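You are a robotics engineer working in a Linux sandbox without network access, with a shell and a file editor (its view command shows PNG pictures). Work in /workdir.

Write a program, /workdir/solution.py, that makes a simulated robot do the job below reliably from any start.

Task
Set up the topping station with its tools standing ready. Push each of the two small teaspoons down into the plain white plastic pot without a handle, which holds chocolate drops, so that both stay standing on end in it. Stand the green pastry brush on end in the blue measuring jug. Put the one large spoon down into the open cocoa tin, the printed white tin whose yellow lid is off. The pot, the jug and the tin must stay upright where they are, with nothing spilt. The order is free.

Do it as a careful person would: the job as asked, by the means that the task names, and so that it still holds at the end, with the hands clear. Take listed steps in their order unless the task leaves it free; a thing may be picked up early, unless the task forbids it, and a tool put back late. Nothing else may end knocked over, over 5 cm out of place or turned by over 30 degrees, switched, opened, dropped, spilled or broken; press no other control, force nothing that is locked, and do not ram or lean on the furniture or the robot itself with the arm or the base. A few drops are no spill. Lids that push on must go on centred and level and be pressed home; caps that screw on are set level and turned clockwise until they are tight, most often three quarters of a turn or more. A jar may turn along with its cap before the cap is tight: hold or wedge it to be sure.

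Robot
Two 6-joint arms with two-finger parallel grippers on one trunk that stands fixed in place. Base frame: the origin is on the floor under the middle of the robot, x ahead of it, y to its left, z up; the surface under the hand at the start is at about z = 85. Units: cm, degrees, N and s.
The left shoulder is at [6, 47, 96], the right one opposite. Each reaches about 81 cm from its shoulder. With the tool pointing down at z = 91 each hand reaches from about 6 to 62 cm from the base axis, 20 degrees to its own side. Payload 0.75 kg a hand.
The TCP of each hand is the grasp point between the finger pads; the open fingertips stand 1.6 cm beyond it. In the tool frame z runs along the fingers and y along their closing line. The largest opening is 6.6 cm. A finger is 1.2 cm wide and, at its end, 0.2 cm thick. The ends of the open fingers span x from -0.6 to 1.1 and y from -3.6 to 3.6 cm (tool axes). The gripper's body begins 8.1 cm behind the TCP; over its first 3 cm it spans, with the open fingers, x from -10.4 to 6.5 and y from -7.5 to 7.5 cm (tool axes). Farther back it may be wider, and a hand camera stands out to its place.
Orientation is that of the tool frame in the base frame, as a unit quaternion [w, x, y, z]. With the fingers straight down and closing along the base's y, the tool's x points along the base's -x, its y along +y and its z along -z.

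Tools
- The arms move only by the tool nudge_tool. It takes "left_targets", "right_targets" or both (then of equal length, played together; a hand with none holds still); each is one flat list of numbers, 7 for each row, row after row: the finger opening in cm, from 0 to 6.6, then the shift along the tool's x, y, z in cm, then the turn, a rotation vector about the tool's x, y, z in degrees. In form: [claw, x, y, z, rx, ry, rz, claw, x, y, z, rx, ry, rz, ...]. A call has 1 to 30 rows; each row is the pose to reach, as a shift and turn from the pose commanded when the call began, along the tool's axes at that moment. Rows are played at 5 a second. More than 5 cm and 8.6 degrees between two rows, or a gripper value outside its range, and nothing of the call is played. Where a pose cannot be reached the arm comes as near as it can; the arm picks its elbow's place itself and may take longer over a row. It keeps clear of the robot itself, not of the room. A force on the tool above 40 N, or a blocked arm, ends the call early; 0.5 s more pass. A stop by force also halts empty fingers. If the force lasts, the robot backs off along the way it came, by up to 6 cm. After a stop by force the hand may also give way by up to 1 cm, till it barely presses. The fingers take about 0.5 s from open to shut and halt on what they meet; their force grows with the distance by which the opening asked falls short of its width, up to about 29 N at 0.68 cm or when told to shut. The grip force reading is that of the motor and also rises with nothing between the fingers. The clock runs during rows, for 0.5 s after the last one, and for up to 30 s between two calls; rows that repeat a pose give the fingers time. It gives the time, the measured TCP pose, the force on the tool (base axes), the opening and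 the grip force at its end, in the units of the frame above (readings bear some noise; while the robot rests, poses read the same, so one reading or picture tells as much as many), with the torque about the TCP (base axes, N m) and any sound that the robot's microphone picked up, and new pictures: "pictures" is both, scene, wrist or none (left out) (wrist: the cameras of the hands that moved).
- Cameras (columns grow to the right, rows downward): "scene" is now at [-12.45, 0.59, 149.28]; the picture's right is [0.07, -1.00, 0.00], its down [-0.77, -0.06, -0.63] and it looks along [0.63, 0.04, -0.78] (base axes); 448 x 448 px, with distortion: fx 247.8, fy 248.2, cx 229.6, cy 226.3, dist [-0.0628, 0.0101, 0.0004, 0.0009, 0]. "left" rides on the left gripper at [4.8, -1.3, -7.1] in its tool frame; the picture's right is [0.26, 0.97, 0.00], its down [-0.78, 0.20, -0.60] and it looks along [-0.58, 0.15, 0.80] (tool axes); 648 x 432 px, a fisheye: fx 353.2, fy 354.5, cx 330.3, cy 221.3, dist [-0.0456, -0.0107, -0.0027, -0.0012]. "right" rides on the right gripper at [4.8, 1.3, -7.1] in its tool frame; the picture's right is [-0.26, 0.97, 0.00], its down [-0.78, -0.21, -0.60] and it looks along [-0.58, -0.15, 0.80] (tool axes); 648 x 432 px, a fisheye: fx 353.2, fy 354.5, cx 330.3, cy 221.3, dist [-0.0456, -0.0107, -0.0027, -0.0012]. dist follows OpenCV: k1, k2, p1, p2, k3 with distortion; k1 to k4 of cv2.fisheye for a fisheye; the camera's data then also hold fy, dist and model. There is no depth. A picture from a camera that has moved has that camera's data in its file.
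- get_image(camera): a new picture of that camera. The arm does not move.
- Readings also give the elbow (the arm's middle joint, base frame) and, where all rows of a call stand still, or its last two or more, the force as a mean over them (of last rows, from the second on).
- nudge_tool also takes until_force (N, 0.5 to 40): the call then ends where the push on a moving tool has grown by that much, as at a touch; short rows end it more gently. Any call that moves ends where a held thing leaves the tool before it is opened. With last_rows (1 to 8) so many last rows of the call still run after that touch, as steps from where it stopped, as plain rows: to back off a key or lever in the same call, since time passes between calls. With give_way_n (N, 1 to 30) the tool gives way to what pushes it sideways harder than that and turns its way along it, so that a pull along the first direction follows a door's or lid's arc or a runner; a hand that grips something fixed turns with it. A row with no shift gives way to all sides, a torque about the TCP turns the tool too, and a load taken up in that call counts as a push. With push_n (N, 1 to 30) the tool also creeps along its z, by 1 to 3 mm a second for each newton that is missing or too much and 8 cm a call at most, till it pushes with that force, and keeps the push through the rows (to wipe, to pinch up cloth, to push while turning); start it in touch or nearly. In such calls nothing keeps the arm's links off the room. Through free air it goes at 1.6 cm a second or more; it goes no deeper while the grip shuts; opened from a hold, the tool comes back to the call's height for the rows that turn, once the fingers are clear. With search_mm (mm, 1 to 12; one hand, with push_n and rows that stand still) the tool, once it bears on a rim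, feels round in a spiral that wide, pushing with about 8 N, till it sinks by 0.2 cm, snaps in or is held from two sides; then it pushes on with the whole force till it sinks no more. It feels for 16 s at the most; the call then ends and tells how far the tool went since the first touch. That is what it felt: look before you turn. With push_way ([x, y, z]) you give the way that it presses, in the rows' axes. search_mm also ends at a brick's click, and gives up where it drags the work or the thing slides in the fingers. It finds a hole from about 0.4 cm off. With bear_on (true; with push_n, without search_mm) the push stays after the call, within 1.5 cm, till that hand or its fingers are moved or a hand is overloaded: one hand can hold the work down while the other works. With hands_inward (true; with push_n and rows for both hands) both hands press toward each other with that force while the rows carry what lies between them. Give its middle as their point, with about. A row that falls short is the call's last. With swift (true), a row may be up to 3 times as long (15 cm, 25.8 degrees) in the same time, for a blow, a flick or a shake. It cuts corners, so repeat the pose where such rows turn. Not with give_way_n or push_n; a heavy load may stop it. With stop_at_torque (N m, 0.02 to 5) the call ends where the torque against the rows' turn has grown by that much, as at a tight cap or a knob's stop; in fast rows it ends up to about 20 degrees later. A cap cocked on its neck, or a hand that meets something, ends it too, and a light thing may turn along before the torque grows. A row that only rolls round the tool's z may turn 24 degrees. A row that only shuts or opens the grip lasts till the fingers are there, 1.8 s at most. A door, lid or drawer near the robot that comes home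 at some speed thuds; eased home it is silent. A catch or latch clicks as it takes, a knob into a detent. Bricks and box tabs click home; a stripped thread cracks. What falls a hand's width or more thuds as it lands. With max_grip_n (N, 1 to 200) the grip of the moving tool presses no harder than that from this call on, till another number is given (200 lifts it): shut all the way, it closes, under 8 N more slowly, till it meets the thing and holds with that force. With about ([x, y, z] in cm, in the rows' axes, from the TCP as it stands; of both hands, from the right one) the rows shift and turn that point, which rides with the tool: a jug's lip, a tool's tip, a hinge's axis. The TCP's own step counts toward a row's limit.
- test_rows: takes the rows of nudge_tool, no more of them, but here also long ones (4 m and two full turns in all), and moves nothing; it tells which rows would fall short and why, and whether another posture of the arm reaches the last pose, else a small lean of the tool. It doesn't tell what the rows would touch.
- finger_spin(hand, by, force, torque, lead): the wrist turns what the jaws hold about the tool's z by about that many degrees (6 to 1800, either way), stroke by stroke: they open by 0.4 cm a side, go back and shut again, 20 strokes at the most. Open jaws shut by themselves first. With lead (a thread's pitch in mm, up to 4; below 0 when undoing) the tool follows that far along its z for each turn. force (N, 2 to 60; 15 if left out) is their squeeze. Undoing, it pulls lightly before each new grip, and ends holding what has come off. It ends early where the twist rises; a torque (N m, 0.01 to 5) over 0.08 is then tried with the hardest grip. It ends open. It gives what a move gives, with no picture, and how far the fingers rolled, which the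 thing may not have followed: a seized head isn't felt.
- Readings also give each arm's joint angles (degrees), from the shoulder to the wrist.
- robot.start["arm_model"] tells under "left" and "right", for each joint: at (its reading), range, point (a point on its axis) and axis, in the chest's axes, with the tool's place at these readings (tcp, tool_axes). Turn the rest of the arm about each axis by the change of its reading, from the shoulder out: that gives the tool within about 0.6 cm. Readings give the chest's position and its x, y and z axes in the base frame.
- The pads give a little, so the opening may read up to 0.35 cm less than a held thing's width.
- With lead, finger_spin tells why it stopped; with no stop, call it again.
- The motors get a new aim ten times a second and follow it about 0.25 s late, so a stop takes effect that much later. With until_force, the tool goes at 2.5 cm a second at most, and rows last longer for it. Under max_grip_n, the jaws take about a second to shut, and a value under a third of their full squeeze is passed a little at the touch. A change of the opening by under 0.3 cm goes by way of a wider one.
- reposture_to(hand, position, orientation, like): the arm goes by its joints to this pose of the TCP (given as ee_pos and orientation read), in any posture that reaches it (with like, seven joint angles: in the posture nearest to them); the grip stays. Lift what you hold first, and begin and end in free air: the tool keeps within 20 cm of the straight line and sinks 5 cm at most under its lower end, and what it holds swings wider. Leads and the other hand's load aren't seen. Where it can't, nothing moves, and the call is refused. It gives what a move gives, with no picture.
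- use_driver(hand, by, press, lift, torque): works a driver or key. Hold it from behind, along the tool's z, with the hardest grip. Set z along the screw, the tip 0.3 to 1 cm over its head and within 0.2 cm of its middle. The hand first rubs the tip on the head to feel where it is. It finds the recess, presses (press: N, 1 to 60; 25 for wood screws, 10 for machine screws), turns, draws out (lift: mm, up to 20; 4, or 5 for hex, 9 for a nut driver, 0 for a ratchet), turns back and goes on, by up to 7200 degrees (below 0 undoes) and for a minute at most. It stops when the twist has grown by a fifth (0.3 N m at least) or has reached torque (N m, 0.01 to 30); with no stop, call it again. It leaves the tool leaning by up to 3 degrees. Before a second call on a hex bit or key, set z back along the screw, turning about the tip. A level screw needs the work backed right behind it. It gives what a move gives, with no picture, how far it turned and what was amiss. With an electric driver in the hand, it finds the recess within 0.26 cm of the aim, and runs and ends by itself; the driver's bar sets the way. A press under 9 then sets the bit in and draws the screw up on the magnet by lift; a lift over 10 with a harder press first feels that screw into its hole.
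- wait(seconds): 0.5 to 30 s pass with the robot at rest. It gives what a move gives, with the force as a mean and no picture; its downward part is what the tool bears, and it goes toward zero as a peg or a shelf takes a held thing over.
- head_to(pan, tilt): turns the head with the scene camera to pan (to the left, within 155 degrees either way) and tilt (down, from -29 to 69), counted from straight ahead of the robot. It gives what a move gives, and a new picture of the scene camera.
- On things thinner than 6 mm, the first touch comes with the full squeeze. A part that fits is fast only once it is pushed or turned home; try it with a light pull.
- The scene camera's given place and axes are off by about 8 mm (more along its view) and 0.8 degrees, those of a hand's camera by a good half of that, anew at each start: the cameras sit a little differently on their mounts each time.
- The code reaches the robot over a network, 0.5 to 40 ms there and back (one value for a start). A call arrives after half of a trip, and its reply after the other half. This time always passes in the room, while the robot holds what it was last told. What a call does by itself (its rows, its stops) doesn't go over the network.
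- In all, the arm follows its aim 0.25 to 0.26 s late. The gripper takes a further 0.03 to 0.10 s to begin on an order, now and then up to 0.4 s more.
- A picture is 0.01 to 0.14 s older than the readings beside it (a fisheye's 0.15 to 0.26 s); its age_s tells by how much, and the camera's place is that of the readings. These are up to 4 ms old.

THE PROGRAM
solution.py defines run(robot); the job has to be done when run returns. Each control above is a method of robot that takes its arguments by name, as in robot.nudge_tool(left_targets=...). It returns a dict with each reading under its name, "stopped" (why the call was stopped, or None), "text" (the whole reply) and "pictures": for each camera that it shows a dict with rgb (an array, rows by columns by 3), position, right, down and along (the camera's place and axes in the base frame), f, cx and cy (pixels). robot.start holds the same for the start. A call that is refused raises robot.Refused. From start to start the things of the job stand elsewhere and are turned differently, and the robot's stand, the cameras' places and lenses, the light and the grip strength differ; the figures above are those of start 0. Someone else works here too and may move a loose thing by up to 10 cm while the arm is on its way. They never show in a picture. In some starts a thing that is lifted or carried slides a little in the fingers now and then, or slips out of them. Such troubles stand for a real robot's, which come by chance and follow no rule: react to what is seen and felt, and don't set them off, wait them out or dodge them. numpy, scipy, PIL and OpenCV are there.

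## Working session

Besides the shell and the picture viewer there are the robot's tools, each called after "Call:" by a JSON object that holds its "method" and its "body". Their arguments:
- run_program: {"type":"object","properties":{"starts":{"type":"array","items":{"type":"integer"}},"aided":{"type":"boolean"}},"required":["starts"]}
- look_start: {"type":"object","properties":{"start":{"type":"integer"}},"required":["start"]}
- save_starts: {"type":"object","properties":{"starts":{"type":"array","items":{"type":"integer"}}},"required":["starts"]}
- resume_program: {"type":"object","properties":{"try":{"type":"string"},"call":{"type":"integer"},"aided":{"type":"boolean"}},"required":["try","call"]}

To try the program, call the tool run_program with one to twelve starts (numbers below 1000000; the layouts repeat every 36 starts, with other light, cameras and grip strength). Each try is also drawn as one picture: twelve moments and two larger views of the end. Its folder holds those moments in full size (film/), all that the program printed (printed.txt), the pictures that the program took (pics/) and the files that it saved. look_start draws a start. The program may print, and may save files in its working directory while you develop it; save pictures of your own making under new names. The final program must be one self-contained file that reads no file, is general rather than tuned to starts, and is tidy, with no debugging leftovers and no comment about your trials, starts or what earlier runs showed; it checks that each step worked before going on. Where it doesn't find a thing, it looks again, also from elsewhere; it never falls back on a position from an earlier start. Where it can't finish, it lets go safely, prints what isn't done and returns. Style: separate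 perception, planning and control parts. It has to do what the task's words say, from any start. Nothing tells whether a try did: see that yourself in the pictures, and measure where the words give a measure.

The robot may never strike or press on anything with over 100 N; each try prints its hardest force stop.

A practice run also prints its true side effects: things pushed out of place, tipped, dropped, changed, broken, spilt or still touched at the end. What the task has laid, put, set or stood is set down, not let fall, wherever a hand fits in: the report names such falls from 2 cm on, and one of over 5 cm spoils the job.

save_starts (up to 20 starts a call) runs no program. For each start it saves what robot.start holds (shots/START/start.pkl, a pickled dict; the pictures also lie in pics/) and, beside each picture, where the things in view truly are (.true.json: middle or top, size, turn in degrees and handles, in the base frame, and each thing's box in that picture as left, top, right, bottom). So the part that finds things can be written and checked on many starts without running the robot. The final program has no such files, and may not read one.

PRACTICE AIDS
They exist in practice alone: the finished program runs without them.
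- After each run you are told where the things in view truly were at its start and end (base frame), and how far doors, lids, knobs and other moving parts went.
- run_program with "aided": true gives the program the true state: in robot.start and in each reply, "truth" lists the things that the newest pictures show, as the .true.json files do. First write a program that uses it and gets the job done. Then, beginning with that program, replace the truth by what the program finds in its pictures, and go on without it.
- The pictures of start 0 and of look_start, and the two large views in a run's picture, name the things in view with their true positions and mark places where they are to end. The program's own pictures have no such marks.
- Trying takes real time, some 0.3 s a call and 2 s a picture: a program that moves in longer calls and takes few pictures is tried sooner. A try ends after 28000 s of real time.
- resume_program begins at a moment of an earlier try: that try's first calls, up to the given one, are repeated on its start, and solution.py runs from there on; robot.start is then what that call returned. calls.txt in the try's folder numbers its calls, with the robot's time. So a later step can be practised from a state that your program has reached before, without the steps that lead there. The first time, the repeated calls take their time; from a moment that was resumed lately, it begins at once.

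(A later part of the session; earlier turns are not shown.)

```bash
cd /workdir; cat src/40_job.py
```

```text
# ======================================================================================
# Control: the two arms at the table
# ======================================================================================

PARKED = np.array([0, -45, 105, 0, 110, 0.0])
HEAD_TILT = 44
WHOLE_TABLE = table_area((15, 70), (-62, 62), 0.5)


class Station:
    """The robot at the table: moves the arms past the things and keeps track of these."""

    def __init__(self, robot):
        self.link = Link(robot)
        self.arms = {hand: Arm(self.link, hand) for hand in HANDS}
        self.table = Table()
        self.scene = None       # the scene camera's view with both arms parked

    def other(self, arm):
        return next(other for other in self.arms.values() if other is not arm)

    def room(self, arm):
        return Room(self.table.columns(), self.other(arm).balls())

    def setting(self):
        rooms = {hand: Room(self.table.columns(), body_balls(self.other(arm).kinematics, PARKED, FINGER_BALLS))
                 for hand, arm in self.arms.items()}
        return Setting({hand: arm.kinematics for hand, arm in self.arms.items()}, rooms, self.scene.pose.p)

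    def travel(self, arm, goal):
        """Takes an arm to joint angles, around whatever is in the way."""
        path = plan_path(arm.kinematics, self.room(arm), arm.carried(), arm.q, goal)
        if path is None:
            raise Trouble(f"the {arm.hand} arm finds no free way")
        arm.follow(path, 2.5 if arm.load else 3.5)

    def travel_to(self, arm, pose):
        q, ease = arm.kinematics.solve(pose)
        if ease < -0.1:
            raise Trouble(f"the {arm.hand} hand does not reach there")
        self.travel(arm, q)

    def park(self, arm):
        if np.abs(arm.q - PARKED).max() > 8:
            self.travel(arm, PARKED)
        if arm.claw < FULL_OPENING and not arm.load:
            arm.grip(FULL_OPENING)

    def park_both(self):
        first, second = sorted(self.arms.values(), key=lambda arm: -arm.tool.p[2])
        try:
            self.park(first)
        finally:
            self.park(second)
        self.park(first)

    def scene_view(self):
        """A picture of the scene camera with the arms masked."""
        view = View(self.link.picture("scene"), 2)
        view.pose = view.pose.shifted(self.table.shift)
        for arm in self.arms.values():
            view.hide_balls(*body_balls(arm.kinematics, arm.q, finger_balls(arm.opening)), 1.5)
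        return view

    def view_of(self, arm, points, distances, elevations, liking, room=None):
        """Takes a hand's camera to where it sees the points, and gives its view."""
        q = plan_view(arm.kinematics, room or self.room(arm), arm.sight, points, distances, elevations, liking)
        if q is None:
            raise Trouble(f"the {arm.hand} hand finds no place to look from")
        self.travel(arm, q)
        view = arm.view()
        view.hide_balls(*self.other(arm).balls(), 1.0)
        return view

    def survey(self):
        """Parks the arms and finds the vessels and the lying utensils with the scene camera."""
        self.park_both()
        self.scene = self.scene_view()
        for arm in self.arms.values():
            self.scene.hide_balls(*arm.balls(), 1.5)
        if self.table.edge is None:
            self.table.edge = find_front_edge(self.scene)
        self.table.note_vessels(self.scene)
        self.table.note_clutter(self.scene)
        self.table.lying = self.table.utensils_in(self.scene, UTENSILS, WHOLE_TABLE)

    def other_views(self):
        """Views from elsewhere: with the head turned, then with the hands over the table."""
        for pan in (25, -25, 0):
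            self.link.call("head_to", pan=pan, tilt=HEAD_TILT)
            yield self.scene_view()
        for x, y in itertools.product((36, 58), (10, -12, 32, -36)):
            arm = self.arms["left" if y > 0 else "right"]
            self.park(self.other(arm))
            yield self.view_of(arm, area_around((x, y), 9, 9), (34, 42), (45, 60, 75), lambda q, eyes: 0)

    def search(self, kind):
        """Looks from elsewhere until a utensil of that kind and its vessel are found."""
        for view in self.other_views():
            if kind.vessel not in self.table.vessels:
                self.table.note_vessels(view)
            for one in self.table.utensils_in(view, [kind], WHOLE_TABLE):
                if not any(overlap(one, known) and known.kind is one.kind for known in self.table.lying):
                    self.table.lying.append(one)
            if self.table.waiting(kind):
                break
        self.link.call("head_to", pan=0, tilt=HEAD_TILT)
        self.park_both()


# ======================================================================================
# Control: taking utensils up and laying them down
# ======================================================================================

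def same_place(one, other):
    return norm(one.middle - other.middle) < 5 and abs(wrapped(one.yaw - other.yaw)) < 10


def inspect(station, arm, utensil, grasp):
    """The nearest utensil of its kind that a hand's camera surely finds around the place of a lying one, or None."""
    over = arm.kinematics.solve(utensil.pose @ approach(utensil.kind, grasp, HOVER))[0]
    earlier = []

    def liking(q, eyes):
        return norm((q - over) * [2, 1, 1, 0.7, 1, 0.5]) / 25 + repetition(utensil.middle, eyes, earlier)

    def sure(one):
        return one.score > 0.35 or same_place(one, utensil) and min(one.score, utensil.score) > 0.25

    for _ in range(2):
        view = station.view_of(arm, utensil.spine(), (27, 33), (55, 70, 85), liking)
        found = station.table.utensils_in(view, [utensil.kind], area_around(utensil.middle, 16, 0.4))
        found = [one for one in found if one.kind is utensil.kind and sure(one)]
        if found:
            return min(found, key=lambda one: norm(one.middle - utensil.middle))
        earlier.append(view.pose.p)
    return None


def find_handle(arm, utensil, hold, reach):
    """Where a lying utensil is, by a look from close above it."""
    lengthwise = reach * (end_in_view(utensil.pose.inverse() @ arm.tool) > -1.2)
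    seen = refit_close(arm.view(), utensil, hold, reach, lengthwise)
    if seen.score < 0.18:
        raise Trouble(f"the {utensil.kind.name} is no longer under the hand")
    return seen


def straddle(station, arm, utensil, grasp):
    """Sets the fingertips on the table on both sides of a handle. Gives the utensil as it is found there."""
    kind, hold = utensil.kind, hold_of(grasp)
    station.travel_to(arm, utensil.pose @ approach(kind, grasp, HOVER))
    utensil = find_handle(arm, utensil, hold, 3.6)
    arm.slide_to(utensil.pose @ approach(kind, grasp, LOW))
    arm.grip(kind.opening)
    utensil = find_handle(arm, utensil, hold, 2.0)
    room = kind.opening / 2 - kind.half_width(hold) - 0.55
    for height, patience in ((1.6, 1), (1.2, 1), (1.2, 2)):
        arm.slide_to((utensil.pose @ grasp).shifted(UP * height))
        if not arm.press(-UP, 4.5, keep=0.2 - 0.45 * kind.thickness):
            raise Trouble("the fingers do not find the table")
        touched = utensil.shifted(UP * np.clip(arm.fingertip_height() - utensil.pose.p[2], -2, 0.8))
        utensil = find_handle(arm, touched, hold, 1.6)
        miss = (utensil.pose.inverse() @ arm.tool).p - grasp.p
        if abs(miss[0]) < 0.18 * hold * patience and abs(miss[1]) < min(room, 0.7) and miss[2] < 0.2:
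            return utensil
        arm.rise(1.4)
    raise Trouble(f"the fingers do not get around the {kind.name}")


def take(station, arm, utensil, grasp):
    """Takes a lying utensil up. Tells where its middle was found."""
    utensil = straddle(station, arm, utensil, grasp)
    along = (utensil.pose.inverse() @ arm.tool).p[0] - grasp.p[0]
    arm.grip(0, max_grip_n=utensil.kind.squeeze)
    if arm.opening > utensil.kind.opening - 1.8:    # the fingertips bind on the table
        arm.unload()
        arm.grip(0)
    arm.grasp = grasp.shifted([along, 0, 0])
    arm.note_load(Utensil(utensil.kind, arm.grasp.inverse()))
    for height in (2, LIFT - 2):
        arm.check_load()
        arm.rise(height)
    arm.check_load()
    arm.note_load(arm.load_guesses()[0])
    return utensil.middle


def lay(station, arm, pose, hang=0.0):
    """Lays the held utensil on the table. It may hang lower by 'hang' cm than it did when it was taken."""
    tool = (pose @ arm.grasp).shifted(UP * hang)
    station.travel_to(arm, tool.shifted(UP * HOVER))
    arm.slide_to(tool.shifted(UP * 2.0))
    arm.press(-UP, 4.5 + hang, lag=0.45 + hang / 25, step=0.3 + hang / 25)
    arm.let_go()
    arm.rise(LIFT)


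def put_back(station, arm):
    """Lays the held utensil on the nearest bare place, as flat as the way it lies in the fingers allows."""
    kind, hold, way = arm.load.kind, hold_of(arm.grasp), arm.load.pose.R[:, 0]
    arm.grasp = grasp_pose(kind, hold, np.copysign(1, way[0]), min(90 - angle_between(way, (0, 0, 1)), 36))
    poses = station.table.bare_poses(kind)
    costs = lying_costs(arm.kinematics, station.room(arm), kind, arm.grasp, poses) + norm(poses.p - arm.tool.p) / 30
    if not np.isfinite(costs).any():
        raise Trouble(f"there is no place to lay the {kind.name}")
    lay(station, arm, poses[np.argmin(costs)], kind.length - hold - 3)


# ======================================================================================
# Control: standing a utensil in its vessel
# ======================================================================================

class Insertion:
    """One hand stands its utensil in the vessel.

    The other hand's camera watches it from the side, and the scene camera gives its distance from that.
    """

    def __init__(self, station, arm):
        self.station, self.arm, self.watcher = station, arm, station.other(arm)
        self.kind = arm.load.kind
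        self.vessel = None
        self.error = np.zeros(3)    # where the cameras see the hand, less where it is read
        self.bottom = None          # the tool's pose with the utensil on the vessel's floor
        self.entry = None           # and with its tip over the mouth
        self.before = None          # the watching hand's view before the utensil came
        self.sureness = 0.0         # how well the vessel showed in it
        self.eyes = []              # the places from which it has watched
        self.shown = []             # the poses in which the utensil was held before the cameras

    def carry_out(self):
        waiting = self.arm.q
        self.vessel, self.entry, self.shown = self.station.table.vessels[self.kind.vessel], None, []
        self.aim()
        for _ in range(3):
            self.set_watch()
            if self.show() and self.put_in():
                self.leave()
                return
            self.station.travel(self.arm, waiting)
        self.arm.load = self.arm.load.swung(30)
        raise Trouble("it is not seen in the hand")

    def room(self):
        return Room(self.station.table.columns(-self.error), self.watcher.balls())

    def aim(self):
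        """Plans the way into the vessel for the utensil as it is now believed to be held."""
        arm, vessel = self.arm, self.vessel.shifted(-self.error)
        pose = plan_stand(self.station.setting(), arm.hand, self.room(), arm.load, vessel, self.entry)
        if pose is None:
            raise Trouble(f"the {self.kind.name} cannot be stood up as it is held")
        self.bottom = pose @ arm.load.pose.inverse()
        self.entry = self.bottom.shifted(entry_shift(vessel, self.bottom.point(arm.load.tip)))

    def set_watch(self):
        """Brings the other hand's camera to where it sees the vessel and, from the side, the coming utensil."""
        arm, station, entry = self.arm, self.station, self.entry
        coming = Utensil(self.kind, entry @ arm.load.pose)
        arrived = arm.kinematics.solve(entry)[0]
        stages = [arm.balls()] + [body_balls(arm.kinematics, q, finger_balls(1.0))
                                  for q in ((arm.q + arrived) / 2, arrived)]
        room = Room(station.table.columns(), tuple(map(np.concatenate, zip(*stages))), self.vessel)

        def liking(q, eyes):
            crossing = 90 - np.abs(90 - angle_between(coming.tip - eyes, coming.tip - station.scene.pose.p))
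            sideways = unit((coming.tip - eyes) * [1, 1, 0]) @ entry.R[:, 1]
            again = repetition(coming.tip, eyes, self.eyes)
            return 2 * strain((crossing - 15) / 50) + 2.5 * (1 - sideways ** 2) + again

        points = np.concatenate([vessel_body(self.vessel)[1::4], [self.vessel.foot] * 3, coming.spine()[2:]])
        self.before = station.view_of(self.watcher, points, (36, 43, 51, 60), (12, 24, 36, 48), liking, room)
        self.before.hide_balls(*arm.balls(), 1.0)
        self.eyes.append(self.before.pose.p)
        self.sureness = align_view(self.before, self.vessel, 7)
        if self.sureness < 0.33:
            raise Moved(f"the {self.vessel.kind.name} is not seen from the side")

    def watch(self):
        view = self.watcher.view()
        view.pose = self.before.pose
        return steady(view, self.before, self.vessel.mouth)

    def measure(self):
        """Measures how the utensil lies in the fingers and where these truly are, and aims anew.

        Tells how many cameras saw it: none, the watching one, or both.
        """
        arm, station = self.arm, self.station
        arm.check_load()
        close, scene = self.watch(), steady(station.scene_view(), station.scene, self.vessel.mouth)
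        if station.table.any_vessel_moved(scene) or vessel_sureness(close, self.vessel) < 0.55 * self.sureness:
            raise Moved("a vessel was moved")
        hand = arm.tool.shifted(self.error)
        for swing in (0, 55):
            guesses = [Utensil(self.kind, hand @ load.swung(swing).pose) for load in arm.load_guesses()]
            sides = [fit_side(close, self.before, guess, hand.R[:, 1]) for guess in guesses]
            fits = [(side, fit_distance(scene, station.scene, side, close.pose.p))
                    for side in sides if side.score >= SURE_HELD]
            if fits:
                break
        else:
            return 0
        seen, ranged = max(fits, key=lambda fit: fit[0].score + fit[1].score)
        cameras, seen = (2, ranged) if ranged.score >= SURE_HELD else (1, seen)
        self.error = self.error + seen.at(self.kind.hold) - guesses[0].at(self.kind.hold)
        arm.note_load(Utensil(self.kind, arm.tool.shifted(self.error).inverse() @ seen.pose))
        self.aim()
        return cameras

    def show(self):
        """Holds the utensil near the vessel so that both cameras see it. Tells whether they did."""
        arm, scene = self.arm, self.station.scene.copy()
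        scene.hide_balls(*self.watcher.balls(), 1.5)
        for _ in range(3):
            self.shown.append(plan_showing(arm.kinematics, self.room(), arm.load, self.entry,
                                           (scene, self.before), self.shown))
            self.station.travel_to(arm, self.shown[-1])
            if self.measure() == 2:
                return True
        return False

    def put_in(self):
        """Brings the tip over the mouth, then down. Tells whether the utensil is in; if not, it was lost from view."""
        arm = self.arm
        try:
            for _ in range(5):
                miss = norm(arm.tool.point(arm.load.tip) - self.entry.point(arm.load.tip))
                swing = norm(rotvec_of(arm.tool.R.T @ self.entry.R))
                arm.slide_to(self.entry)
                if miss < 1.2 and swing < 8:
                    self.lower()
                    return True
                if not self.measure():
                    return False
            raise Trouble(f"the {self.kind.name} does not get over the {self.vessel.kind.name}")
        except Trouble:
            if arm.holds_something():
                raise
            return True     # it left the fingers over the mouth or inside, and may well stand there

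    def lower(self):
        """Takes the utensil in and pushes it down to the vessel's floor. If it sticks, takes it out again."""
        arm = self.arm
        if not arm.press(-UP, OVER_RIM + 2, lag=1.2, step=1.0):
            for aside in (0, 0.5, -0.5):    # a tip that stops on top of a drop tries again beside it
                arm.slide_to(self.bottom.shifted(UP * 2.6 + aside * self.bottom.R[:, 1]), step=0.8)
                arm.press(-UP, 7.0, lag=self.kind.push, step=0.38 * self.kind.push)
                height = arm.tool.p[2] - self.bottom.p[2]
                if height < 1 or height > 2.4 or self.vessel.kind is not POT:
                    break
            if height < 2:
                arm.unload()
                return
        arm.slide_to(self.entry, step=0.8)
        raise Trouble("it does not go in")

    def leave(self):
        """Lets go, lifts the hand away and notes how well the utensil is then seen standing."""
        arm, table = self.arm, self.station.table
        placed = Utensil(self.kind, arm.tool.shifted(self.error) @ arm.load.pose)
        arm.let_go()
        noted = placed.shifted(-self.vessel.foot)
        table.vessels[self.vessel.kind].holds += (noted,)
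        arm.rise(LIFT)
        view = self.watch()
        view.hide_balls(*arm.balls(), 1.0)
        noted.score = fit_standing(view, self.before, self.vessel, placed).score
        table.correct(table.shift - self.error, 4)


# ======================================================================================
# The job
# ======================================================================================

class Job:
    """Works through the utensils one at a time, and looks at the table anew before each and after any trouble."""
    ROUNDS = 30
    MOST_SETBACKS = 12

    def __init__(self, robot):
        self.station = Station(robot)
        self.table = self.station.table
        self.failed = {kind: [] for kind in UTENSILS}       # the plans that did not work
        self.setbacks = dict.fromkeys(UTENSILS, 0)

    def carry_out(self):
        station, table = self.station, self.table
        station.link.call("head_to", pan=0, tilt=HEAD_TILT)
        kind = UTENSILS[0]
        for _ in range(self.ROUNDS):
            try:
                self.clear_hands()
                station.survey()
                hopeful = [kind for kind in UTENSILS
                           if (table.missing(kind) or table.waiting(kind)) and self.setbacks[kind] < self.MOST_SETBACKS]
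                if not hopeful:
                    break
                kind = min(hopeful, key=self.urgency)
                self.advance(kind)
            except Trouble as trouble:
                print(f"{kind.name}: {trouble}")
                self.setbacks[kind] += 1
        self.finish()

    def urgency(self, kind):
        """What keeps failing waits for the others; what would get harder to reach goes first."""
        return self.setbacks[kind] // 2, not any(map(self.table.hemmed_in, self.table.waiting(kind)))

    def plan(self, utensil, ready=HANDS):
        """A plan unlike those that failed, rather for a hand that is ready."""
        table, kind = self.table, utensil.kind

        def dislike(plan):
            return 1.5 * (plan.hand not in ready) + sum(3 * plan.likeness(other) for other in self.failed[kind])

        plan = plan_pick(self.station.setting(), utensil, table.vessels[kind.vessel], table.bare_poses(kind), dislike)
        if plan is None:
            table.futile.append(utensil)
            raise Trouble("no hand gets at it")
        return plan

    def choose(self, kind):
        """The utensil of that kind to take next. It is struck from the table's list."""
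        table = self.table
        if not table.waiting(kind):
            self.station.search(kind)
        if not table.waiting(kind):
            table.futile = []
            self.setbacks[kind] += 2
            raise Trouble("it or its vessel is not found")
        utensil = max(table.waiting(kind), key=table.hemmed_in)
        table.lying = [one for one in table.lying if not overlap(one, utensil)]
        return utensil

    def pick(self, utensil):
        """Looks at a utensil with the hand that is to take it, and takes it. Gives the plan that was followed."""
        station, table = self.station, self.table
        listed = utensil.middle - table.shift

        def learn(middle, weight):
            if norm(middle - table.shift - listed) < 4.5:
                table.correct(middle - listed, weight)

        plan = self.plan(utensil)
        for _ in range(4):
            arm = station.arms[plan.hand]
            station.park(station.other(arm))
            seen = inspect(station, arm, utensil, plan.grasp)
            still = seen and same_place(seen, utensil)
            if still:
                learn(seen.middle, 1)
                table.note_lying(seen.kind)
            else:
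                table.futile.append(utensil)
            if not seen:
                raise Trouble("it is not where it seemed to be")
            utensil, plan = seen, self.plan(seen, [arm.hand])
            if still and plan.hand == arm.hand:
                self.failed[utensil.kind].append(plan)
                learn(take(station, arm, utensil, plan.grasp), 3)
                return plan
        raise Trouble("it does not lie still")

    def advance(self, kind):
        """Gets one utensil into its vessel, or to a place from where that can be done."""
        station = self.station
        plan = self.pick(self.choose(kind))
        arm = station.arms[plan.hand]
        if plan.relay:
            lay(station, arm, plan.relay)
            self.failed[kind] = []
            return
        insertion = Insertion(station, arm)
        for _ in range(4):
            try:
                insertion.carry_out()
                self.failed[kind] = []
                return
            except Moved:
                arm.rise(4)
                station.survey()
        raise Trouble("the vessels do not stand still")

    def clear_hands(self):
        """Lifts the hands away from the things, and lays down what they hold."""
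        for arm in sorted(self.station.arms.values(), key=lambda arm: arm.load is not None):
            if arm.holds_something():
                arm.rise(max(TABLE + 19 - arm.tool.point(arm.load.tip)[2], 1))
                put_back(self.station, arm)
            elif arm.claw == 0:
                arm.let_go()
            if arm.tool.p[2] < TABLE + 17:
                arm.rise(TABLE + 19 - arm.tool.p[2])
            self.station.park(arm)

    def finish(self):
        for _ in range(3):
            try:
                self.clear_hands()
                break
            except Trouble as trouble:
                print(f"clearing the hands: {trouble}")
        table = self.table
        notes = [f"Not done: a {kind.name} is not in the {kind.vessel.name}."
                 for kind in UTENSILS for _ in range(table.missing(kind))]
        notes += [f"Not confirmed: a {kind.name} was let go in the {kind.vessel.name}, but not seen standing."
                  for kind in UTENSILS for _ in table.unconfirmed(kind)]
        print("\n".join(notes) or "The topping station is set up.")


def run(robot):
    Job(robot).carry_out()
```

```bash
cd /workdir; cat src/14_table.py src/21_plan.py
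```

```text
# ======================================================================================
# Perception: what is on the table
# ======================================================================================

def table_area(xs, ys, step):
    return grid(np.arange(*xs, step), np.arange(*ys, step), (TABLE,))


def area_around(point, reach, step):
    return grid(point[0] + steps(reach, step), point[1] + steps(reach, step), (TABLE,))


def find_front_edge(view):
    """A frame on the table's front edge, with x towards the table's middle."""
    line = vector(0, np.linspace(-45, 45, 46), 0)

    def frames(rows):
        return Pose(vector(rows[:, 0], 0, TABLE), turn_z(rows[:, 1]))

    def score(rows):
        edge = frames(rows)
        support = view.support(view.edges.wider(1), edge.points(line), edge.R[:, None, :, 1])[0]
        grey, busy = ([view.mean_at(image, edge.points(line + (x, 0, 0))) for x in (1.8, -1.8)]
                      for image in (view.grey, view.edges.any))
        return support + np.clip(grey[0] - grey[1], -0.5, 0.5) - busy[0]

    tries = grid(np.arange(12, 38, 0.3), steps(20, 0.5))
    return frames(tries[[np.argmax(scores_of(score, tries))]])[0]


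class Table:
    """The things as the scene camera shows them, shifted by what the hands have found of its error."""
    SURE_VESSEL = 0.25
    SURE_STANDING = 0.19

    def __init__(self):
        self.vessels = {}
        self.lying = []
        self.futile = []                    # lying utensils that were gone for in vain
        self.clutter = np.zeros((0, 3))     # places where the table does not look bare
        self.edge = None
        self.shift = np.zeros(3)
        self.weight = 0.5

    def correct(self, shift, weight):
        """Weighs in one more finding of the shift."""
        self.weight += weight
        change = (shift - self.shift) * [1, 1, 0] * weight / self.weight
        self.shift = self.shift + change
        self.edge = self.edge.shifted(change)
        self.clutter = self.clutter + change
        self.vessels = {kind: one.shifted(change) for kind, one in self.vessels.items()}
        self.lying = [one.shifted(change) for one in self.lying]

    def inside(self, points):
        """How far points lie behind the table's front edge."""
        return self.edge.inverse().point(points)[..., 0]

    def columns(self, shift=0.0):
        """Cylinders that cover the vessels and what stands in them."""
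        columns = [cover(vessel.shifted(shift)) for vessel in self.vessels.values()
                   for cover in (vessel_columns, leaning_columns)]
        return np.concatenate([np.zeros((0, 5)), *columns])

    def seek_vessel(self, view, kind, area):
        for other in self.vessels.values():
            if other.kind is not kind:
                area = area[norm(area - other.foot) > kind.foot_radius + other.kind.foot_radius]
        return find_vessel(view, kind, area[self.inside(area) > 3], 1.0)

    def follow_vessel(self, view, known):
        """Where the view shows a known vessel; the known one itself if the view does not tell."""
        found = find_vessel(view, known.kind, area_around(known.foot, 1, 1.0), 1.0)
        if found.score < 0.8 * known.score:
            found = self.seek_vessel(view, known.kind, area_around(known.foot, 13, 1.0))
        shown = view.free[view.pixels(vessel_body(known))].mean()
        sure = shown > 0.6 and found.score > max(self.SURE_VESSEL, 0.7 * known.score)
        return replace(found, holds=known.holds) if sure else known

    def note_vessels(self, view):
        """Adds the vessels that the view shows, and follows the known ones."""
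        for kind in VESSELS:
            if kind in self.vessels:
                self.vessels[kind] = self.follow_vessel(view, self.vessels[kind])
            else:
                found = self.seek_vessel(view, kind, table_area((30, 86), (-64, 56), 1.0))
                if found.score > self.SURE_VESSEL:
                    self.vessels[kind] = found

    def note_clutter(self, view):
        area = table_area((18, 62), (-42, 42), 1.0)
        self.clutter = area[cv2.GaussianBlur(view.edges.any, (0, 0), 4)[view.pixels(area)] > 0.2]

    def any_vessel_moved(self, view):
        return any(norm(self.follow_vessel(view, known).foot - known.foot) > 3 for known in self.vessels.values())

    def utensils_in(self, view, kinds, area):
        """The utensils of these kinds, or that look alike, with their heads in the area; the surest first."""
        view = view.copy()
        margin = 2.5 if view.fisheye else 0.6
        for vessel in self.vessels.values():
            view.hide(vessel_body(vessel), margin * view.scale_at(vessel.mouth))
        if not view.fisheye:
            view.hide(self.edge.points(grid((0.7, -12), np.linspace(-75, 75, 9), (0,))), 0)
            for vessel in self.vessels.values():
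                view.hide(vessel_crown(vessel), 0)
        area = area[self.inside(area) > -margin]
        loose = [kind for kind in UTENSILS if self.missing(kind) or self.unconfirmed(kind)]
        alike = ([kind for kind in loose if kind is not BRUSH], [kind for kind in loose if kind is BRUSH])
        found = [one for group in alike if set(group) & set(kinds) for one in find_utensils(view, group, area)]
        return sorted((one for one in found if self.inside(one.middle) > -margin), key=lambda one: -one.score)

    def placed(self, kind):
        return self.vessels[kind.vessel].holds if kind.vessel in self.vessels else ()

    def missing(self, kind):
        return kind.count - len(self.placed(kind))

    def unconfirmed(self, kind):
        """The utensils that were let go in their vessel but not seen standing."""
        return [one for one in self.placed(kind) if one.score < self.SURE_STANDING]

    def candidates(self, kind):
        """The lying utensils of a kind, the likeliest first. Each vain attempt makes one less likely."""
        rated = [replace(one, score=one.score * 0.6 ** sum(overlap(one, vain) for vain in self.futile
                                                           if vain.kind is kind))
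                 for one in self.lying if one.kind is kind]
        return sorted((one for one in rated if one.score > FAINTEST), key=lambda one: -one.score)

    def waiting(self, kind):
        """The likeliest lying utensils of a kind: as many as are missing, or a stray one if any is unconfirmed."""
        found = self.candidates(kind) if kind.vessel in self.vessels else []
        if self.missing(kind):
            return found[:self.missing(kind)]
        return [one for one in found[:1] if one.score > 0.3 and self.unconfirmed(kind)]

    def note_lying(self, kind):
        """One of that kind surely lies on the table. If all count as placed, the least sure one has fallen out."""
        if not self.missing(kind):
            vessel = self.vessels[kind.vessel]
            vessel.holds = tuple(sorted(vessel.holds, key=lambda one: one.score)[1:])

    def hemmed_in(self, utensil):
        """Whether its handle lies so near an empty vessel that a long utensil in that would be in the way."""
        return any(norm((utensil.spine()[:8] - vessel.foot)[:, :2]).min() < kind.rim_radius + 6.5
                   for kind, vessel in self.vessels.items()
                   if kind not in (POT, utensil.kind.vessel) and not vessel.holds)

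    def bare_poses(self, kind):
        """Poses in which a utensil could lie clear of everything else."""
        rows = grid(np.arange(30, 50, 4), np.arange(-30, 31, 5), np.arange(0, 360, 20), (TABLE,))
        poses = flat_poses(rows, kind.length / 2)
        spines = poses.points(kind.spine(np.linspace(0, kind.length, 6)))
        bare = (column_gaps(self.columns(), spines).min(1) > 5) & (self.inside(spines).min(1) > 5)
        for things, gap in [(other.spine(), 4.5) for other in self.lying] + [(self.clutter, 2.0)]:
            bare &= cKDTree(things[:, :2]).query(spines[..., :2])[0].min(1) > gap
        return poses[bare]


# ======================================================================================
# Planning: grasps, standing places and viewpoints
# ======================================================================================

HOVER = 5.5
LOW = 2.6
LIFT = 11.0
OVER_RIM = 4.5
RELEASE = 1.3
RELAY_COST = 4.0


@dataclass
class Setting:
    """Each hand's kinematics and its room with the other arm parked, and the place of the scene camera."""
    arms: dict
    rooms: dict
    eye: np.ndarray


def grasp_pose(kind, hold, side, tilt, roll=0):
    """The tool in the frame of a lying utensil: tilted towards its head, the open fingers down on the table.

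    With side 1 the camera is on the side of the head, with -1 on that of the handle's end.
    """
    R = turn(vector(roll, 0, 0)) @ turn_y(180 - tilt) @ turn_z(90 + 90 * side)
    tips = fingertips(kind.opening) @ R.T
    return Pose(vector(hold - tips[:, 0].mean(), -tips[:, 1].mean(), -tips[:, 2].min()), R)


def end_in_view(tool):
    """How far the handle's end lies inside the hand camera's view, for a tool in a utensil's frame."""
    return 2.4 - tool.inverse().p[0]


def hold_of(grasp):
    """How far from the handle's end a grasp has the fingertips."""
    return grasp.point((np.mean(FINGERTIP_X), 0, FINGERTIP_Z))[0]


def approach(kind, grasp, height):
    """The tool over a grasp. For one near the handle's end it is drawn back so far that its camera sees that."""
    over = grasp.shifted(UP * height)
    return over.shifted([np.clip(end_in_view(over), -5, 0) * (hold_of(grasp) < 1.2 * kind.hold), 0, 0])


def way_costs(kinematics, tools, clearances):
    """The strain of going through each row of tool poses. The clearances are shares of the comfortable ones."""
    q, ease = kinematics.solve(tools)
    costs = strain(ease.min(-1)) + strain(2 - np.abs(np.diff(q, axis=1)).max((1, 2)) / 30)
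    able = np.isfinite(costs)
    if able.any():
        costs[able] += 1.5 * sum(strain(share.min(-1)) for share in clearances(q[able]))
    return costs


def lying_costs(kinematics, room, kind, grasp, poses):
    """The strain of taking up, or laying down, a utensil that lies in each of the poses."""
    def clearances(q):
        return [(room.clearance(*body_balls(kinematics, q, finger_balls(kind.opening)), 0) - 0.3) / 3.7]

    way = [approach(kind, grasp, HOVER), approach(kind, grasp, LOW), grasp,
           grasp.shifted(UP * HOVER), grasp.shifted(UP * LIFT)]
    return way_costs(kinematics, poses[:, None] @ Pose(np.array([one.p for one in way]), grasp.R), clearances)


def standing_poses(kind, vessel):
    """Poses of a utensil with its tip on the vessel's floor, and the ways in which they lean.

    It stands off the middle and leans outwards, so that it comes to rest on the nearest rim, nearly upright.
    """
    facing, side, lean = grid(np.arange(0, 360, 8), np.arange(0, 360, 30), kind.leans).T
    out = heading(facing + side)
    chord = angle_between(kind.spine(kind.length) - kind.spine(0), (1, 0, 0))
    R = turn(np.cross(UP, out) * lean[:, None]) @ turn_z(facing) @ turn_y(90 + chord)
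    aside = kind.aside * (1 - 0.2 * np.abs(np.sin(np.radians(side))))
    tips = vessel.foot + out * aside[:, None] + UP * vessel.kind.floor
    return Pose(tips - rotated(R, kind.spine(kind.length)), R), out


def entry_shift(vessel, tip):
    """From where a tip stands in a vessel to where it waits before it goes in: over the mouth, near its middle."""
    return (vessel.foot - tip) * [0.7, 0.7, 0] + UP * (vessel.kind.height + OVER_RIM)


def is_last(kind, vessel):
    """Whether the next utensil of a kind is the last one for the vessel."""
    return len(vessel.holds) + 1 >= kind.count


def standing_costs(kinematics, room, load, vessel, eye):
    """Poses in the vessel for a held utensil, and their costs.

    It should rather lean away from the hand, the more so if another is to follow.
    The hand should not hide it from the eye.
    """
    kind = load.kind
    poses, out = standing_poses(kind, vessel)
    tools = poses @ load.pose.inverse()
    off = np.abs(wrapped(bearing(out) - bearing(tools.R[..., 2])))
    costs = (off / 200) ** 2 + (0 if is_last(kind, vessel) else 2) * (off > 70)
    costs += kind.topples * np.sum(out * poses.R[:, :, 1], -1) ** 2
    standing = [other.shifted(vessel.foot) for other in vessel.holds]
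    for other in standing:
        apart = norm(poses.points(kind.spine(np.array([2, kind.head])))[..., None, :2] - other.spine()[:, :2])
        costs += strain((apart.min((1, 2)) - 1.8) / 2.0)
    handles = [(*point[:2], 0.9, point[2] - 1, point[2] + 0.5) for other in standing for point in other.spine()]
    narrows, around = np.reshape([*vessel_columns(vessel)[1:], *handles], (-1, 5)), room.without(vessel)
    fingers = finger_balls(2 * kind.half_width(kind.hold) + RELEASE)

    def clearances(q):
        centres, radii = body_balls(kinematics, q, fingers)
        walls, others = wall_gaps(vessel, centres) - radii, column_gaps(narrows, centres) - radii
        return [(walls[..., :len(fingers)].min(-1) + 1.0) / 1.4, (walls[..., len(fingers):].min(-1) - 0.2) / 1.8,
                (others.min(-1) + 0.2) / 1.8, (around.clearance(centres, radii, TABLE + 1) - 0.8) / 3.2]

    shifts = entry_shift(vessel, poses.point(kind.spine(kind.length)))
    costs += way_costs(kinematics, tools[:, None].shifted(shifts[:, None] * np.linspace(0, 1, 4)[:, None]), clearances)
    entries = tools.shifted(shifts)
    gaps = sight_gaps(*body_balls(kinematics, kinematics.solve(entries)[0], fingers), eye, entries.points(load.front()))
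    return poses, costs + 1.5 * (1 - np.clip(gaps / 3, 0, 1)).mean(-1)


def standing_ways(setting, kind, vessel):
    """The hands and grasps with which a utensil might be stood up, each with the least cost of that."""
    for hand, side, tilt in itertools.product(HANDS, (1, -1), kind.tilts):
        grasp = grasp_pose(kind, kind.hold, side, tilt)
        load = Utensil(kind, grasp.inverse())
        yield hand, grasp, standing_costs(setting.arms[hand], setting.rooms[hand], load, vessel, setting.eye)[1].min()


def plan_stand(setting, hand, room, load, vessel, near):
    """The best pose in the vessel for a held utensil, or None.

    It should leave room for the next of its kind, and the tool should rather stay near the given pose.
    """
    kind = load.kind
    poses, costs = standing_costs(setting.arms[hand], room, load, vessel, setting.eye)
    if near is not None:
        costs += (norm(rotvec_of(near.R.T @ poses.R @ load.pose.R.T)) / 10) ** 2

    def total(index):
        if is_last(kind, vessel):
            return costs[index]
        filled = replace(vessel, holds=(Utensil(kind, poses[index].shifted(-vessel.foot)),))
        return costs[index] + min(15, *(cost for _, _, cost in standing_ways(setting, kind, filled)))

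    choices = peaks(np.c_[poses.p[:, :2], np.arange(len(costs))], -costs, 1.8, 3 if near else 9)
    return poses[min((int(choice[2]) for choice in choices), key=total)] if choices else None


def plan_showing(kinematics, room, load, entry, views, tried):
    """A tool pose at or near the entry in which all views see the held utensil's head, unlike the tried poses."""
    kind, ahead = load.kind, unit(entry.R[:, 2] * [1, 1, 0])
    axes = np.array([ahead, np.cross(UP, ahead), UP])
    rows = grid((0, -4, -8), (0, -4, 4), (0, 3, 7), (0, 10, 20, 30, 40), (0, -12, 12, -24, 24))
    R = turn_z(rows[:, 4]) @ turn(rows[:, 3:4] * axes[1]) @ entry.R
    tools = Pose(entry.point(load.tip) + rows[:, :3] @ axes - rotated(R, load.tip), R)
    q, ease = kinematics.solve(tools)
    fingers = finger_balls(2 * kind.half_width(kind.hold))
    clearance = room.clearance(*body_balls(kinematics, q, np.concatenate([fingers, utensil_balls(kind, load.pose)])))
    costs = strain(ease + 0.2) + 3 * np.maximum(min(clearance[0], 3) - clearance, 0)
    costs += norm((q - q[0]) * [2, 1, 1, 0.7, 1, 0.7]) / 25 + norm(rows[:, :3]) / 10
    points = tools.points(load.front())
    for view in views:
        gaps = sight_gaps(*body_balls(kinematics, q, fingers), view.pose.p, points)
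        free = cv2.erode(view.free, np.ones((15, 15)))[view.pixels(points)]
        costs += 8 * (1 - np.clip(gaps / 4, 0, 1) * free).mean(-1)
    for pose in tried:
        costs += 6 * np.maximum(1 - norm(points - pose.points(load.front())).mean(-1) / 6, 0)
    return tools[np.argmin(costs)]


@dataclass
class Plan:
    """Which hand takes a utensil and how. With 'relay' it first lays it down there, to take it anew."""
    cost: float
    hand: str
    grasp: Pose
    relay: Pose = None

    def likeness(self, other):
        return (self.hand == other.hand) / (1 + norm(rotvec_of(self.grasp.R.T @ other.grasp.R)) / 20)


def relay_grasps(kind):
    """Grasps that will do for moving a utensil on the table, with their costs."""
    usual, far = np.minimum(kind.hold * np.array([1.6, 2.4]), 0.55 * kind.length)
    holds = [(kind.hold, 0), (usual, 0), (far, 0)] + [(far, roll) for roll in kind.rolls]
    for side, tilt, (hold, roll) in itertools.product((1, -1), steps(36, 12), holds):
        yield grasp_pose(kind, hold, side, tilt, roll), abs(hold - usual) / 8 + abs(roll) / 8


def plan_pick(setting, utensil, vessel, bare_poses, dislike):
    """The easiest way to get a lying utensil into its vessel, or None. 'dislike' adds a cost to each plan."""
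    kind = utensil.kind
    ways = list(standing_ways(setting, kind, vessel))

    def lying(hand, grasp, poses):
        costs = lying_costs(setting.arms[hand], setting.rooms[hand], kind, grasp, poses)
        return costs + angle_between(grasp.R[:, 2], -UP) / 100

    def rank(plan):
        return plan.cost + dislike(plan)

    plans = [Plan(lying(hand, grasp, utensil.pose[None])[0] + stand, hand, grasp) for hand, grasp, stand in ways]
    if min(map(rank, plans)) > RELAY_COST + min(stand for _, _, stand in ways) and len(bare_poses.p):
        onward = np.min([lying(hand, grasp, bare_poses) + stand for hand, grasp, stand in ways if stand < np.inf]
                        or [np.inf], 0)
        onward += RELAY_COST + norm(bare_poses.p - utensil.pose.p) / 100
        picks = [Plan(lying(hand, grasp, utensil.pose[None])[0] + cost, hand, grasp)
                 for hand, (grasp, cost) in itertools.product(HANDS, relay_grasps(kind))]
        for pick in sorted(picks, key=rank)[:10]:
            total = pick.cost + lying(pick.hand, pick.grasp, bare_poses) + onward
            plans.append(replace(pick, cost=total.min(), relay=bare_poses[np.argmin(total)]))
    best = min(plans, key=rank)
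    return best if np.isfinite(best.cost) else None


def repetition(point, eyes, earlier):
    """The cost of looking at a point from much the same side as before."""
    return sum(6 * np.maximum(1 - angle_between(point - eyes, point - eye) / 25, 0) for eye in earlier)


def plan_view(kinematics, room, sight, points, distances, elevations, liking):
    """Joint angles from which a hand's camera sees the points well, or None.

    'sight' is a view of that camera in the tool's frame; 'liking' adds costs for angles and camera places.
    """
    aim = unit(vector(np.mean(FINGERTIP_X) + 1.0, 0, FINGERTIP_Z) - sight.pose.p)
    across = unit(np.cross(aim, (1, 0, 0)))
    rows = grid(np.arange(0, 360, 15), elevations, np.arange(0, 360, 20), distances)
    rays = turn_z(rows[:, 0]) @ turn_y(90 + rows[:, 1]) @ turn_z(rows[:, 2])
    R = rays @ np.array([np.cross(across, aim), across, aim])
    eyes = (points.min(0) + points.max(0)) / 2 - rays[..., 2] * rows[:, 3:]
    tools = Pose(eyes - R @ sight.pose.p, R)
    q, ease = kinematics.solve(tools)
    shown = cv2.erode(sight.free, np.ones((41, 41)))[sight.pixels(tools.inverse().points(points))].mean(-1)
    costs = strain(ease) + 10 * (1 - shown) + liking(q, eyes) + rows[:, 3] / 10
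    few = np.argsort(costs)[:1500]
    lines = points + (eyes[few, None, None] - points) * np.linspace(0.1, 0.9, 12)[:, None, None]
    screens = room.without(room.watched).columns if room.watched else room.columns
    hidden = (np.minimum(column_gaps(screens, lines), ball_gaps(room.other_arm, lines)) < 0.5).any(1).mean(-1)
    clearance = room.clearance(*body_balls(kinematics, q[few], finger_balls(FULL_OPENING)))
    costs = costs[few] + 10 * hidden + strain((clearance - 2) / 4)
    return q[few[np.argmin(costs)]] if np.isfinite(costs.min()) else None
```

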